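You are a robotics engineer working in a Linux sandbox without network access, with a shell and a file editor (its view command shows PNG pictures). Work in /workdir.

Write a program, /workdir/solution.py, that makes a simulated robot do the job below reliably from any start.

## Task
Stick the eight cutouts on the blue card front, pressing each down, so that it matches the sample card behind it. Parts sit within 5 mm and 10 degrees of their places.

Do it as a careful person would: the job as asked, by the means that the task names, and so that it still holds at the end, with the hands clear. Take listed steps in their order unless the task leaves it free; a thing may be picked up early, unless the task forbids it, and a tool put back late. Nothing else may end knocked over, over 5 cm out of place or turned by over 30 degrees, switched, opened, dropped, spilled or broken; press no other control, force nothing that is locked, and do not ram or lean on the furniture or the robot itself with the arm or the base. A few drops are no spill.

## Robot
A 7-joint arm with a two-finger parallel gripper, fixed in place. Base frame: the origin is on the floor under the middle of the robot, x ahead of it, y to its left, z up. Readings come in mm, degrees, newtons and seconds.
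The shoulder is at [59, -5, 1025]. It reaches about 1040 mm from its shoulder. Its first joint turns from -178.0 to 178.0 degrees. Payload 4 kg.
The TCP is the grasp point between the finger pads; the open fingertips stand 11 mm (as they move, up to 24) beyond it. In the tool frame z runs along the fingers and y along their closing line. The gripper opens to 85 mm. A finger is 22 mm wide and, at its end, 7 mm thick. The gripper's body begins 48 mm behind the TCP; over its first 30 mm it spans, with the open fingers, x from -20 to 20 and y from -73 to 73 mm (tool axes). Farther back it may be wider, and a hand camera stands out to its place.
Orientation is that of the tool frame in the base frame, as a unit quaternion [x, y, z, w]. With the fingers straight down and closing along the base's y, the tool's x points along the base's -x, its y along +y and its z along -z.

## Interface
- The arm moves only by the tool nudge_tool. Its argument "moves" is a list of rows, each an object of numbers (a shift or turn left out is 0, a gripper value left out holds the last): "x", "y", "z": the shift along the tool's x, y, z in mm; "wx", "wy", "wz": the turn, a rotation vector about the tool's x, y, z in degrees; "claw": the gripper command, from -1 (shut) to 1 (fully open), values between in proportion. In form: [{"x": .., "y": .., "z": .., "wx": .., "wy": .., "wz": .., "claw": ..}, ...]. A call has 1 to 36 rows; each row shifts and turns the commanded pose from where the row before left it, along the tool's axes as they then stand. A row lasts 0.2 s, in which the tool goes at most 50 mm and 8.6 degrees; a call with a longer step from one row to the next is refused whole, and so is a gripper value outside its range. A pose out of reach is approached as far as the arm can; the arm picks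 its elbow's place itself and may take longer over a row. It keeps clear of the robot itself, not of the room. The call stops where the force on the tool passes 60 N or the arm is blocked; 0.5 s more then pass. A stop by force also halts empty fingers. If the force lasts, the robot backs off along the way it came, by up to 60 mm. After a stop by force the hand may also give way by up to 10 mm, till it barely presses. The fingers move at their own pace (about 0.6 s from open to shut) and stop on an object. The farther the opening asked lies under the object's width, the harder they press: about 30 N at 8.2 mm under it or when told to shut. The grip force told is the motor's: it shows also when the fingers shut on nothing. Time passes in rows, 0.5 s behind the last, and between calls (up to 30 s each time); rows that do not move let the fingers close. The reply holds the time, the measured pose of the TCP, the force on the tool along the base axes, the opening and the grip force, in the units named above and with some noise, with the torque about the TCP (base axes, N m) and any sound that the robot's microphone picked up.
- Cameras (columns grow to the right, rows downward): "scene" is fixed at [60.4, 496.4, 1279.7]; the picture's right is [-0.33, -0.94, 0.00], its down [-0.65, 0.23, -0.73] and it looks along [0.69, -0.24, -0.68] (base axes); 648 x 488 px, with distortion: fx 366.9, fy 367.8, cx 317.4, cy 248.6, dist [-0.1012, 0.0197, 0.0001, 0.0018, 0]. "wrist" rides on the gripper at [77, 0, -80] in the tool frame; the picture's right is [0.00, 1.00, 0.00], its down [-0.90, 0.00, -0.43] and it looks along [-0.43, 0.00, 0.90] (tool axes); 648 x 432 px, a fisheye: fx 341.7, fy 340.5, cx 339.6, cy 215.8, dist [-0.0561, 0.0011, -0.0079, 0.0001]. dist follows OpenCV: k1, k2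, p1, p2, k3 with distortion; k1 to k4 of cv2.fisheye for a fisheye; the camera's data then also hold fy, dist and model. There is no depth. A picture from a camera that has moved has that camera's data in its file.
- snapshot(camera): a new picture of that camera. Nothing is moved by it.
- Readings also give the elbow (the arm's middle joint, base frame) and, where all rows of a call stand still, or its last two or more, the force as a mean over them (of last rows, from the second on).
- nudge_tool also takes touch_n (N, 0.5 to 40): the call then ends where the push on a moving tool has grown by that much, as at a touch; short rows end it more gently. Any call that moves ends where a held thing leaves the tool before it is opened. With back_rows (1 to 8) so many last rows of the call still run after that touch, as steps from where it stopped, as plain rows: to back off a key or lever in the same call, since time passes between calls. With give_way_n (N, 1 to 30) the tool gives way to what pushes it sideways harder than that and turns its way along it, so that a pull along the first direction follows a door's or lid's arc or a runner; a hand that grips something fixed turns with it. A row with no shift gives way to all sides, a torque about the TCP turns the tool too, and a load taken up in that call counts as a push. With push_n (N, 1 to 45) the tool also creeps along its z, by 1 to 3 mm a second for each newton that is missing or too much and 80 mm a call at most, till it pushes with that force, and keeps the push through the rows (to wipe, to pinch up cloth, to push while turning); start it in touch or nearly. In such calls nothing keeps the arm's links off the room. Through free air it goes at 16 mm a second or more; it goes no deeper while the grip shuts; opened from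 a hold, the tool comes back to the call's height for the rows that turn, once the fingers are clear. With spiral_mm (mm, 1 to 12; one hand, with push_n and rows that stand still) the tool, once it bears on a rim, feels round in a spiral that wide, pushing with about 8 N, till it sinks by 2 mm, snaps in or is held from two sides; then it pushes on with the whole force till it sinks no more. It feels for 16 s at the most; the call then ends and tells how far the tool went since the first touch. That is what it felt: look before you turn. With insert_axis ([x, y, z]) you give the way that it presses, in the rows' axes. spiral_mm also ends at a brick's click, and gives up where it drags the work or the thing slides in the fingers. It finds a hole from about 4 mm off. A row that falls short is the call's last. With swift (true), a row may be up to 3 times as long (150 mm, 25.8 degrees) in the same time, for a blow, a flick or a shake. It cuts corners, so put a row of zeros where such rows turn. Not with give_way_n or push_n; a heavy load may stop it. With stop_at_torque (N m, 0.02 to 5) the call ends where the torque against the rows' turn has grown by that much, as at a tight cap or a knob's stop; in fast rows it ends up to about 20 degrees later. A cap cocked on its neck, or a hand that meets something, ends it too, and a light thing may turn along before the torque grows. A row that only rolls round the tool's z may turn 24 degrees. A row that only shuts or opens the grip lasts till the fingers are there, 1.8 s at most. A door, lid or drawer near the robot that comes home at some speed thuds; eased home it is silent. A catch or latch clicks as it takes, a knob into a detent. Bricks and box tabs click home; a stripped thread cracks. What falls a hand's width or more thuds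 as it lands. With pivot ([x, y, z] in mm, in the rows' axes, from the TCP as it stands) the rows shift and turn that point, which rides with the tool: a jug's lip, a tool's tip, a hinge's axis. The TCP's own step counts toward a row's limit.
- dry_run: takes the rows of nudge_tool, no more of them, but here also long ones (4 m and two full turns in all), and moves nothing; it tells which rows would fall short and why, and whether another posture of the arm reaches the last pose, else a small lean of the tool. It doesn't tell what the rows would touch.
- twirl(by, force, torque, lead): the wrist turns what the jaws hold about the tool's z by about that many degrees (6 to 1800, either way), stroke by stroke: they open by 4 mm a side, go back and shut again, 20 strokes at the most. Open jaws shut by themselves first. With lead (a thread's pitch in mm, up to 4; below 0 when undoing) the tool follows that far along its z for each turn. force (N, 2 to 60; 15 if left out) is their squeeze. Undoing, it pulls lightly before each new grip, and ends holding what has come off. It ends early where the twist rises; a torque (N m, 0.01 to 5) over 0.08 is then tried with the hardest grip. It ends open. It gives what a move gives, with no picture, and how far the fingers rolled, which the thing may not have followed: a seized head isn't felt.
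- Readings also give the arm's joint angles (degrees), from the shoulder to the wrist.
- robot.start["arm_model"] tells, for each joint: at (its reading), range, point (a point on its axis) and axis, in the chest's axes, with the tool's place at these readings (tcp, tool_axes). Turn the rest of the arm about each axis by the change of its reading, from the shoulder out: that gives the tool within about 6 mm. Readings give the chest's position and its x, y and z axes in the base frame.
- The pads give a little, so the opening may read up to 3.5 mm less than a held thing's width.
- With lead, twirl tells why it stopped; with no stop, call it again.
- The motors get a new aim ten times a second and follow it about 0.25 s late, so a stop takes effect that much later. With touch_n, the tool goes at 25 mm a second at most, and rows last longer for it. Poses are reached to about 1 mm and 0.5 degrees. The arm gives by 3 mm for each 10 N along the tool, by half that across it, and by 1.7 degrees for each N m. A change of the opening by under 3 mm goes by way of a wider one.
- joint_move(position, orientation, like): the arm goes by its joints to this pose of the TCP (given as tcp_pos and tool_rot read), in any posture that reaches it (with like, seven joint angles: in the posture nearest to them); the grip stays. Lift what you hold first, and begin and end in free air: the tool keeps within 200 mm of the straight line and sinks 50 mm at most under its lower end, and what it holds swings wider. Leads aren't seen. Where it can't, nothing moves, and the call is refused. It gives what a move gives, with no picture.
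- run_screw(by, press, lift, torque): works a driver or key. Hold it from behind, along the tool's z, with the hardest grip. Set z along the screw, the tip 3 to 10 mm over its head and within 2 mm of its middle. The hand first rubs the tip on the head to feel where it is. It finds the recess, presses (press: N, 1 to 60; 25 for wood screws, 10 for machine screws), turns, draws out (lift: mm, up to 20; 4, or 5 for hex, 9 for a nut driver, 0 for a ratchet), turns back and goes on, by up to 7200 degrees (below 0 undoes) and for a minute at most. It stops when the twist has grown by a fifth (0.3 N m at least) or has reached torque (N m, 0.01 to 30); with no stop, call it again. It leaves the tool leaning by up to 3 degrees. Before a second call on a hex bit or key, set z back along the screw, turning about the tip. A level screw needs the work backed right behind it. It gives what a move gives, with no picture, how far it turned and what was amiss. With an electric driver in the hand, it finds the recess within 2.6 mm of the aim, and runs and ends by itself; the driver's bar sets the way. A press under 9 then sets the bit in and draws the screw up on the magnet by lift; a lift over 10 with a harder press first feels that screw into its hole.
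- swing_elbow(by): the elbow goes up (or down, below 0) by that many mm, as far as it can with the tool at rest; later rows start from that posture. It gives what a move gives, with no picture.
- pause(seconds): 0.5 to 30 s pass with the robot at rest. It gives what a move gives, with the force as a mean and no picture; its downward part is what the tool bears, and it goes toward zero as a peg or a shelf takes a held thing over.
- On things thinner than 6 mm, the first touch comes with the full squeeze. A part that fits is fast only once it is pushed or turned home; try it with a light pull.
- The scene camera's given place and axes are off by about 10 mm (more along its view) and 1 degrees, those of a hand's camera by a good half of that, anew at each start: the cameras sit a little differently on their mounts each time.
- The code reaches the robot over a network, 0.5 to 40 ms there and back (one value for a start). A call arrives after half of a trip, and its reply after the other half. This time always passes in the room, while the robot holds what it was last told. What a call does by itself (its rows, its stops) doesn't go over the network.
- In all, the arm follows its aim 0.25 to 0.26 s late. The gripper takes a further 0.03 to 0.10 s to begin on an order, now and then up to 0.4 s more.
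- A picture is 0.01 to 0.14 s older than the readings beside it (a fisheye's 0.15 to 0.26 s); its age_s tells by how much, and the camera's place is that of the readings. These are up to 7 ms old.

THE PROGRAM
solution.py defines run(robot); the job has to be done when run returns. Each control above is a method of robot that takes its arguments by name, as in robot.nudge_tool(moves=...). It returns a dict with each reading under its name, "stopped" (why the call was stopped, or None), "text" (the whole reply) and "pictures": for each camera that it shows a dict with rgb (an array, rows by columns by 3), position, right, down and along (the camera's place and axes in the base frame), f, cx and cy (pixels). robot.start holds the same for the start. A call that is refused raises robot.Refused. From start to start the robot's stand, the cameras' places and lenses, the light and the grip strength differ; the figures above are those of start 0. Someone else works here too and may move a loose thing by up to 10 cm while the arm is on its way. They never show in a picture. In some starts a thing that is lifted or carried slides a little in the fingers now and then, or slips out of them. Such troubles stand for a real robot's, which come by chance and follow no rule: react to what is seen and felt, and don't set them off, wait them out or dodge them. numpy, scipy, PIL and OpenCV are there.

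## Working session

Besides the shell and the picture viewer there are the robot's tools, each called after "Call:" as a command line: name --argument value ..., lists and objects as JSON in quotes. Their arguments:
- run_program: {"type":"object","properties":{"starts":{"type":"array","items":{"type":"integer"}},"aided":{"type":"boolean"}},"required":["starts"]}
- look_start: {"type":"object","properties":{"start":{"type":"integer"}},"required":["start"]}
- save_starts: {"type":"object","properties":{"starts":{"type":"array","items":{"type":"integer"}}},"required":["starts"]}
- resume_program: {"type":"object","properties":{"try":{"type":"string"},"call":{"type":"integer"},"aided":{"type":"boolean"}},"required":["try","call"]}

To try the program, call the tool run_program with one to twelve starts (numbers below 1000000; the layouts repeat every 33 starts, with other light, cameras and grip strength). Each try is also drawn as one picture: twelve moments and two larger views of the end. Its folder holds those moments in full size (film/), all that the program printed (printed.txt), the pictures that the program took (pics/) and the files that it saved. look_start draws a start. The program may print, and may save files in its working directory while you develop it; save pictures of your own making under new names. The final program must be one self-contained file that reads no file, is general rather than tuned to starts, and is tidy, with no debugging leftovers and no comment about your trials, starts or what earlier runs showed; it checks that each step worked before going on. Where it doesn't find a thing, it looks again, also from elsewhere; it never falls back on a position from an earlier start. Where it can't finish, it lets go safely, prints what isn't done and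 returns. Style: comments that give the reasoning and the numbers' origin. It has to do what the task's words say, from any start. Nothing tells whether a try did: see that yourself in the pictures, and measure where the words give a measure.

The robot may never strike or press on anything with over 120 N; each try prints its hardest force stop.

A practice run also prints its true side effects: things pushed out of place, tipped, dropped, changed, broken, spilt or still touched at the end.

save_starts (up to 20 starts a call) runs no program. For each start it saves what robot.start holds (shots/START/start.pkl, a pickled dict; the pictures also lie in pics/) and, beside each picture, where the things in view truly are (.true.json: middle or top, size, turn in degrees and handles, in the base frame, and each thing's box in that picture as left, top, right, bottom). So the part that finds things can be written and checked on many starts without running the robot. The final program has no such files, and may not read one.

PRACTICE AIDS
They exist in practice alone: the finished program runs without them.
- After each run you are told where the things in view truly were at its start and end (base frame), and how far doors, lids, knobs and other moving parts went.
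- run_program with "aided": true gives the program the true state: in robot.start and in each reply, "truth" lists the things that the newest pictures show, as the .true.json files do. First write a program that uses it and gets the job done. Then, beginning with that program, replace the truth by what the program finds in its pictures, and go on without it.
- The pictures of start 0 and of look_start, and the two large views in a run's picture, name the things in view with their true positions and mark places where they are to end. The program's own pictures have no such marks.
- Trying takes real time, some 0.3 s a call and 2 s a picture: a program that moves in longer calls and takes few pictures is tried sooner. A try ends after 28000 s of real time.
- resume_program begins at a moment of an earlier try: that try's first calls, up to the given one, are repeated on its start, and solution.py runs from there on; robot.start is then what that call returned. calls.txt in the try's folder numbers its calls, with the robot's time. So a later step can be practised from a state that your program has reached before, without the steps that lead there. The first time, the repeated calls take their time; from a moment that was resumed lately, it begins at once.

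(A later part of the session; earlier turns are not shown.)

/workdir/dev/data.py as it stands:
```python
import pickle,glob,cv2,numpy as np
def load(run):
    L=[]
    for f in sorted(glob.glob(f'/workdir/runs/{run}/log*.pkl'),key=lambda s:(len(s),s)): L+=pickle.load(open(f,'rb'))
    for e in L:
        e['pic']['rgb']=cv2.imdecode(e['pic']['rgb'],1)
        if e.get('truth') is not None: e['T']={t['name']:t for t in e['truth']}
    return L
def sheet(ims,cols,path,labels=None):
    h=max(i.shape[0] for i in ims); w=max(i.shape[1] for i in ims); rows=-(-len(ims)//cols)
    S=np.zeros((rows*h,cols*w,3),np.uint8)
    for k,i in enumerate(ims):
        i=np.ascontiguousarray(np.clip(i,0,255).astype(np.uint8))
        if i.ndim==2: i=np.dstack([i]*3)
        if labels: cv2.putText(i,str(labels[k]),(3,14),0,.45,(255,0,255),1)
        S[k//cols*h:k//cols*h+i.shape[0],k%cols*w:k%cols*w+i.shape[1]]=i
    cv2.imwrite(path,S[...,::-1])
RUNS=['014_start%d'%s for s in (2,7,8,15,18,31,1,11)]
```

View /workdir/start0/pics/000_scene.png

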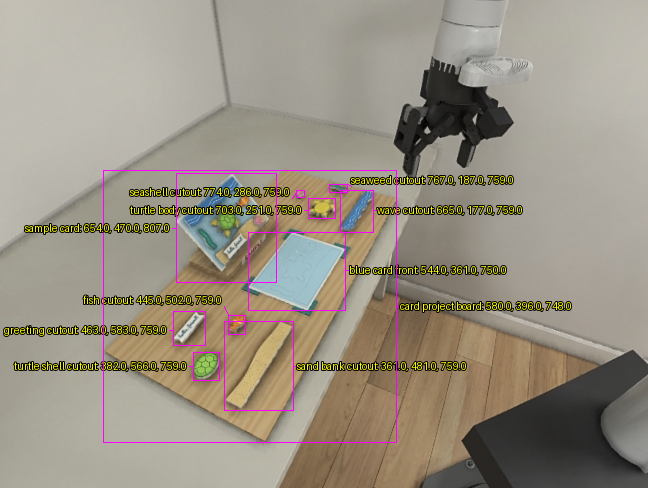

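```bash
cd /workdir/dev; python -c "
from data import *
L=load('014_start2')
idx=[0,1,2,5,6,7,8,10,11,12,13,14]
sheet([L[i]['pic']['rgb'] for i in idx],3,'/workdir/dev/v.png',[L[i]['tag'] for i in idx])
print([e['tag'] for e in L]); print(L[0]['pic'].keys())
"; cat /workdir/solution.py | head -50; ls /workdir/runs/014_start2 /workdir/runs/014_start2/pics | head -40
```

```text
['card', 'cal', 'cal', 'cal', 'cal', 'sample', 'sample', 'survey', 'survey', 'cal', 'sand bank cutout hover', 'sand bank cutout low', 'sand bank cutout lifted', 'sand bank cutout over', 'sand bank cutout released', 'sand bank cutout top', 'wave cutout hover', 'wave cutout low', 'wave cutout lifted', 'wave cutout over', 'wave cutout released', 'wave cutout top', 'turtle body cutout hover', 'turtle body cutout low', 'turtle body cutout lifted', 'turtle body cutout over', 'turtle body cutout released', 'turtle body cutout top', 'seaweed cutout hover', 'seaweed cutout low', 'seaweed cutout lifted', 'seaweed cutout over', 'seaweed cutout released', 'seaweed cutout top', 'fish cutout hover', 'fish cutout low', 'fish cutout lifted', 'fish cutout over', 'fish cutout released', 'fish cutout top', 'turtle shell cutout hover', 'turtle shell cutout low', 'turtle shell cutout lifted', 'turtle shell cutout over', 'turtle shell cutout released', 'turtle shell cutout top', 'greeting cutout hover', 'greeting cutout low', 'greeting cutout lifted', 'greeting cutout over', 'greeting cutout released', 'greeting cutout top', 'seashell cutout hover', 'seashell cutout low', 'seashell cutout lifted', 'seashell cutout over', 'seashell cutout released', 'seashell cutout top', 'end']
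dict_keys(['position', 'right', 'down', 'along', 'f', 'cx', 'cy', 'fy', 'dist', 'model', 'age_s', 'rgb'])
import numpy as np, cv2, pickle
from scipy.spatial.transform import Rotation as Rot
U=np.array([1,-1,0])/2**.5; V=np.array([1,1,0])/2**.5; Z=np.array([0,0,1.])
def Rz(a): return Rot.from_euler('z',a,degrees=True).as_matrix()
def ori(h,t=0,roll=0):
    return Rz(h)@Rot.from_euler('x',roll,degrees=True).as_matrix()@np.diag([-1.,1,-1])@Rot.from_euler('y',t,degrees=True).as_matrix()
def tip(w): return 24.15-57+np.sqrt(57**2-((w-12)/2)**2)
class Arm:
    def __init__(s,robot):
        s.robot=robot; s.take(robot.start); s.log=[]; s.ang=np.array([0.,0,0])
    def take(s,r):
        s.r=r; s.p=np.array(r['tcp_pos'],float); s.R=Rot.from_quat(r['tool_rot']).as_matrix(); return r
    def go(s,p,ang=None,w=None,step=35.,still=0,**kw):
        p=np.array(p,float); ang=s.ang if ang is None else np.array(ang,float)
        n=int(max(1,np.ceil(np.linalg.norm(p-s.p)/step),np.ceil(np.abs(ang-s.ang).sum()/7.5)))
        rows=[]; p0,R0=s.p,s.R
        for i in range(1,n+1):
            p1=s.p+(p-s.p)*i/n; R1=ori(*(s.ang+(ang-s.ang)*i/n))
            d=R0.T@(p1-p0); rv=Rot.from_matrix(R0.T@R1).as_rotvec(degrees=True)
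            rows.append(dict(zip(('x','y','z','wx','wy','wz'),map(float,np.r_[d,rv])))); p0,R0=p1,R1
        rows+=[{'x':0.} for _ in range(still)]
        if w is not None: rows[0]['claw']=float(np.clip(w/42.5-1,-1,1))
        for i in range(0,len(rows),36):
            r=s.take(s.robot.nudge_tool(moves=rows[i:i+36],**kw))
            if 'out of reach' in r['text']: print('SHORT',r['text'])
            if r['stopped']:
                if 'touch_n' not in kw: print('STOP',r['stopped'])
                break
        s.ang=ang
        return r
    def grip(s,w): return s.take(s.robot.nudge_tool(moves=[{'claw':float(np.clip(w/42.5-1,-1,1))}]))
    def snap(s,tag,cam='wrist'):
        r=s.robot.snapshot(camera=cam); s.log.append(dict(r,p=s.p,R=s.R,w=s.r['gripper_width'],tag=tag)); return {t['name']:t for t in r['truth']}

def run(robot):
    np.set_printoptions(precision=2,suppress=True)
    a=Arm(robot)
    T={t['name']:t for t in robot.start['truth']}
    c=(np.array(T['wave cutout']['centre'])+np.array(T['sand bank cutout']['centre']))/2+45*V; c[2]=751
    p=c+200*Z-50*U; az=np.degrees(np.arctan2(p[1],p[0]-60))
    a.take(robot.joint_move(position=list(p),orientation=list(Rot.from_matrix(ori(-45)).as_quat()),like=[az,35,0,70,0,75,180-az-45])); a.ang=np.array([-45.,0,0])
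    print('jm',a.p-p)
    def rep(tag,p,ang): print(tag.ljust(8),a.p-p,Rot.from_matrix(a.R@ori(*ang).T).as_rotvec(degrees=True),a.r['joint angles'],a.r['ft_force'])
    for mode in ('measured','commanded'):
      print(mode)
      for off,ang in (((-170,30),(-45,0,0)),((59,4),(-45,0,0)),((215,110),(-135,7,0)),((52,-45),(-135,7,0)),((-68,0),(-135,0,0))):
        p=c+off[0]*U+off[1]*V+80*Z
        for tag,q,kw in (('across',p,{}),('again',p,{}),('again',p,{}),('down',p-15*Z,dict(step=5)),('down',p-30*Z,dict(step=1.5,touch_n=4)),('wait',p-30*Z,{}),('up',p,dict(step=10))):
            a.go(q,ang,still=0,**kw); rep(tag,q,ang)
            if mode=='commanded': a.p,a.R=q.copy(),ori(*ang)
/workdir/runs/014_start2:
calls.txt
film
film.png
log0.pkl
log1.pkl
pics
printed.txt
solution.py

/workdir/runs/014_start2/pics:
000_scene.json
000_scene.png
000_wrist.json
000_wrist.png
003_wrist.json
003_wrist.png
006_wrist.json
006_wrist.png
008_wrist.json
008_wrist.png
010_wrist.json
010_wrist.png
013_wrist.json
013_wrist.png
017_wrist.json
017_wrist.png
019_wrist.json
019_wrist.png
023_wrist.json
023_wrist.png
026_wrist.json
026_wrist.png
029_wrist.json
029_wrist.png
036_wrist.json
036_wrist.png
038_wrist.json
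038_wrist.png
044_wrist.json
```

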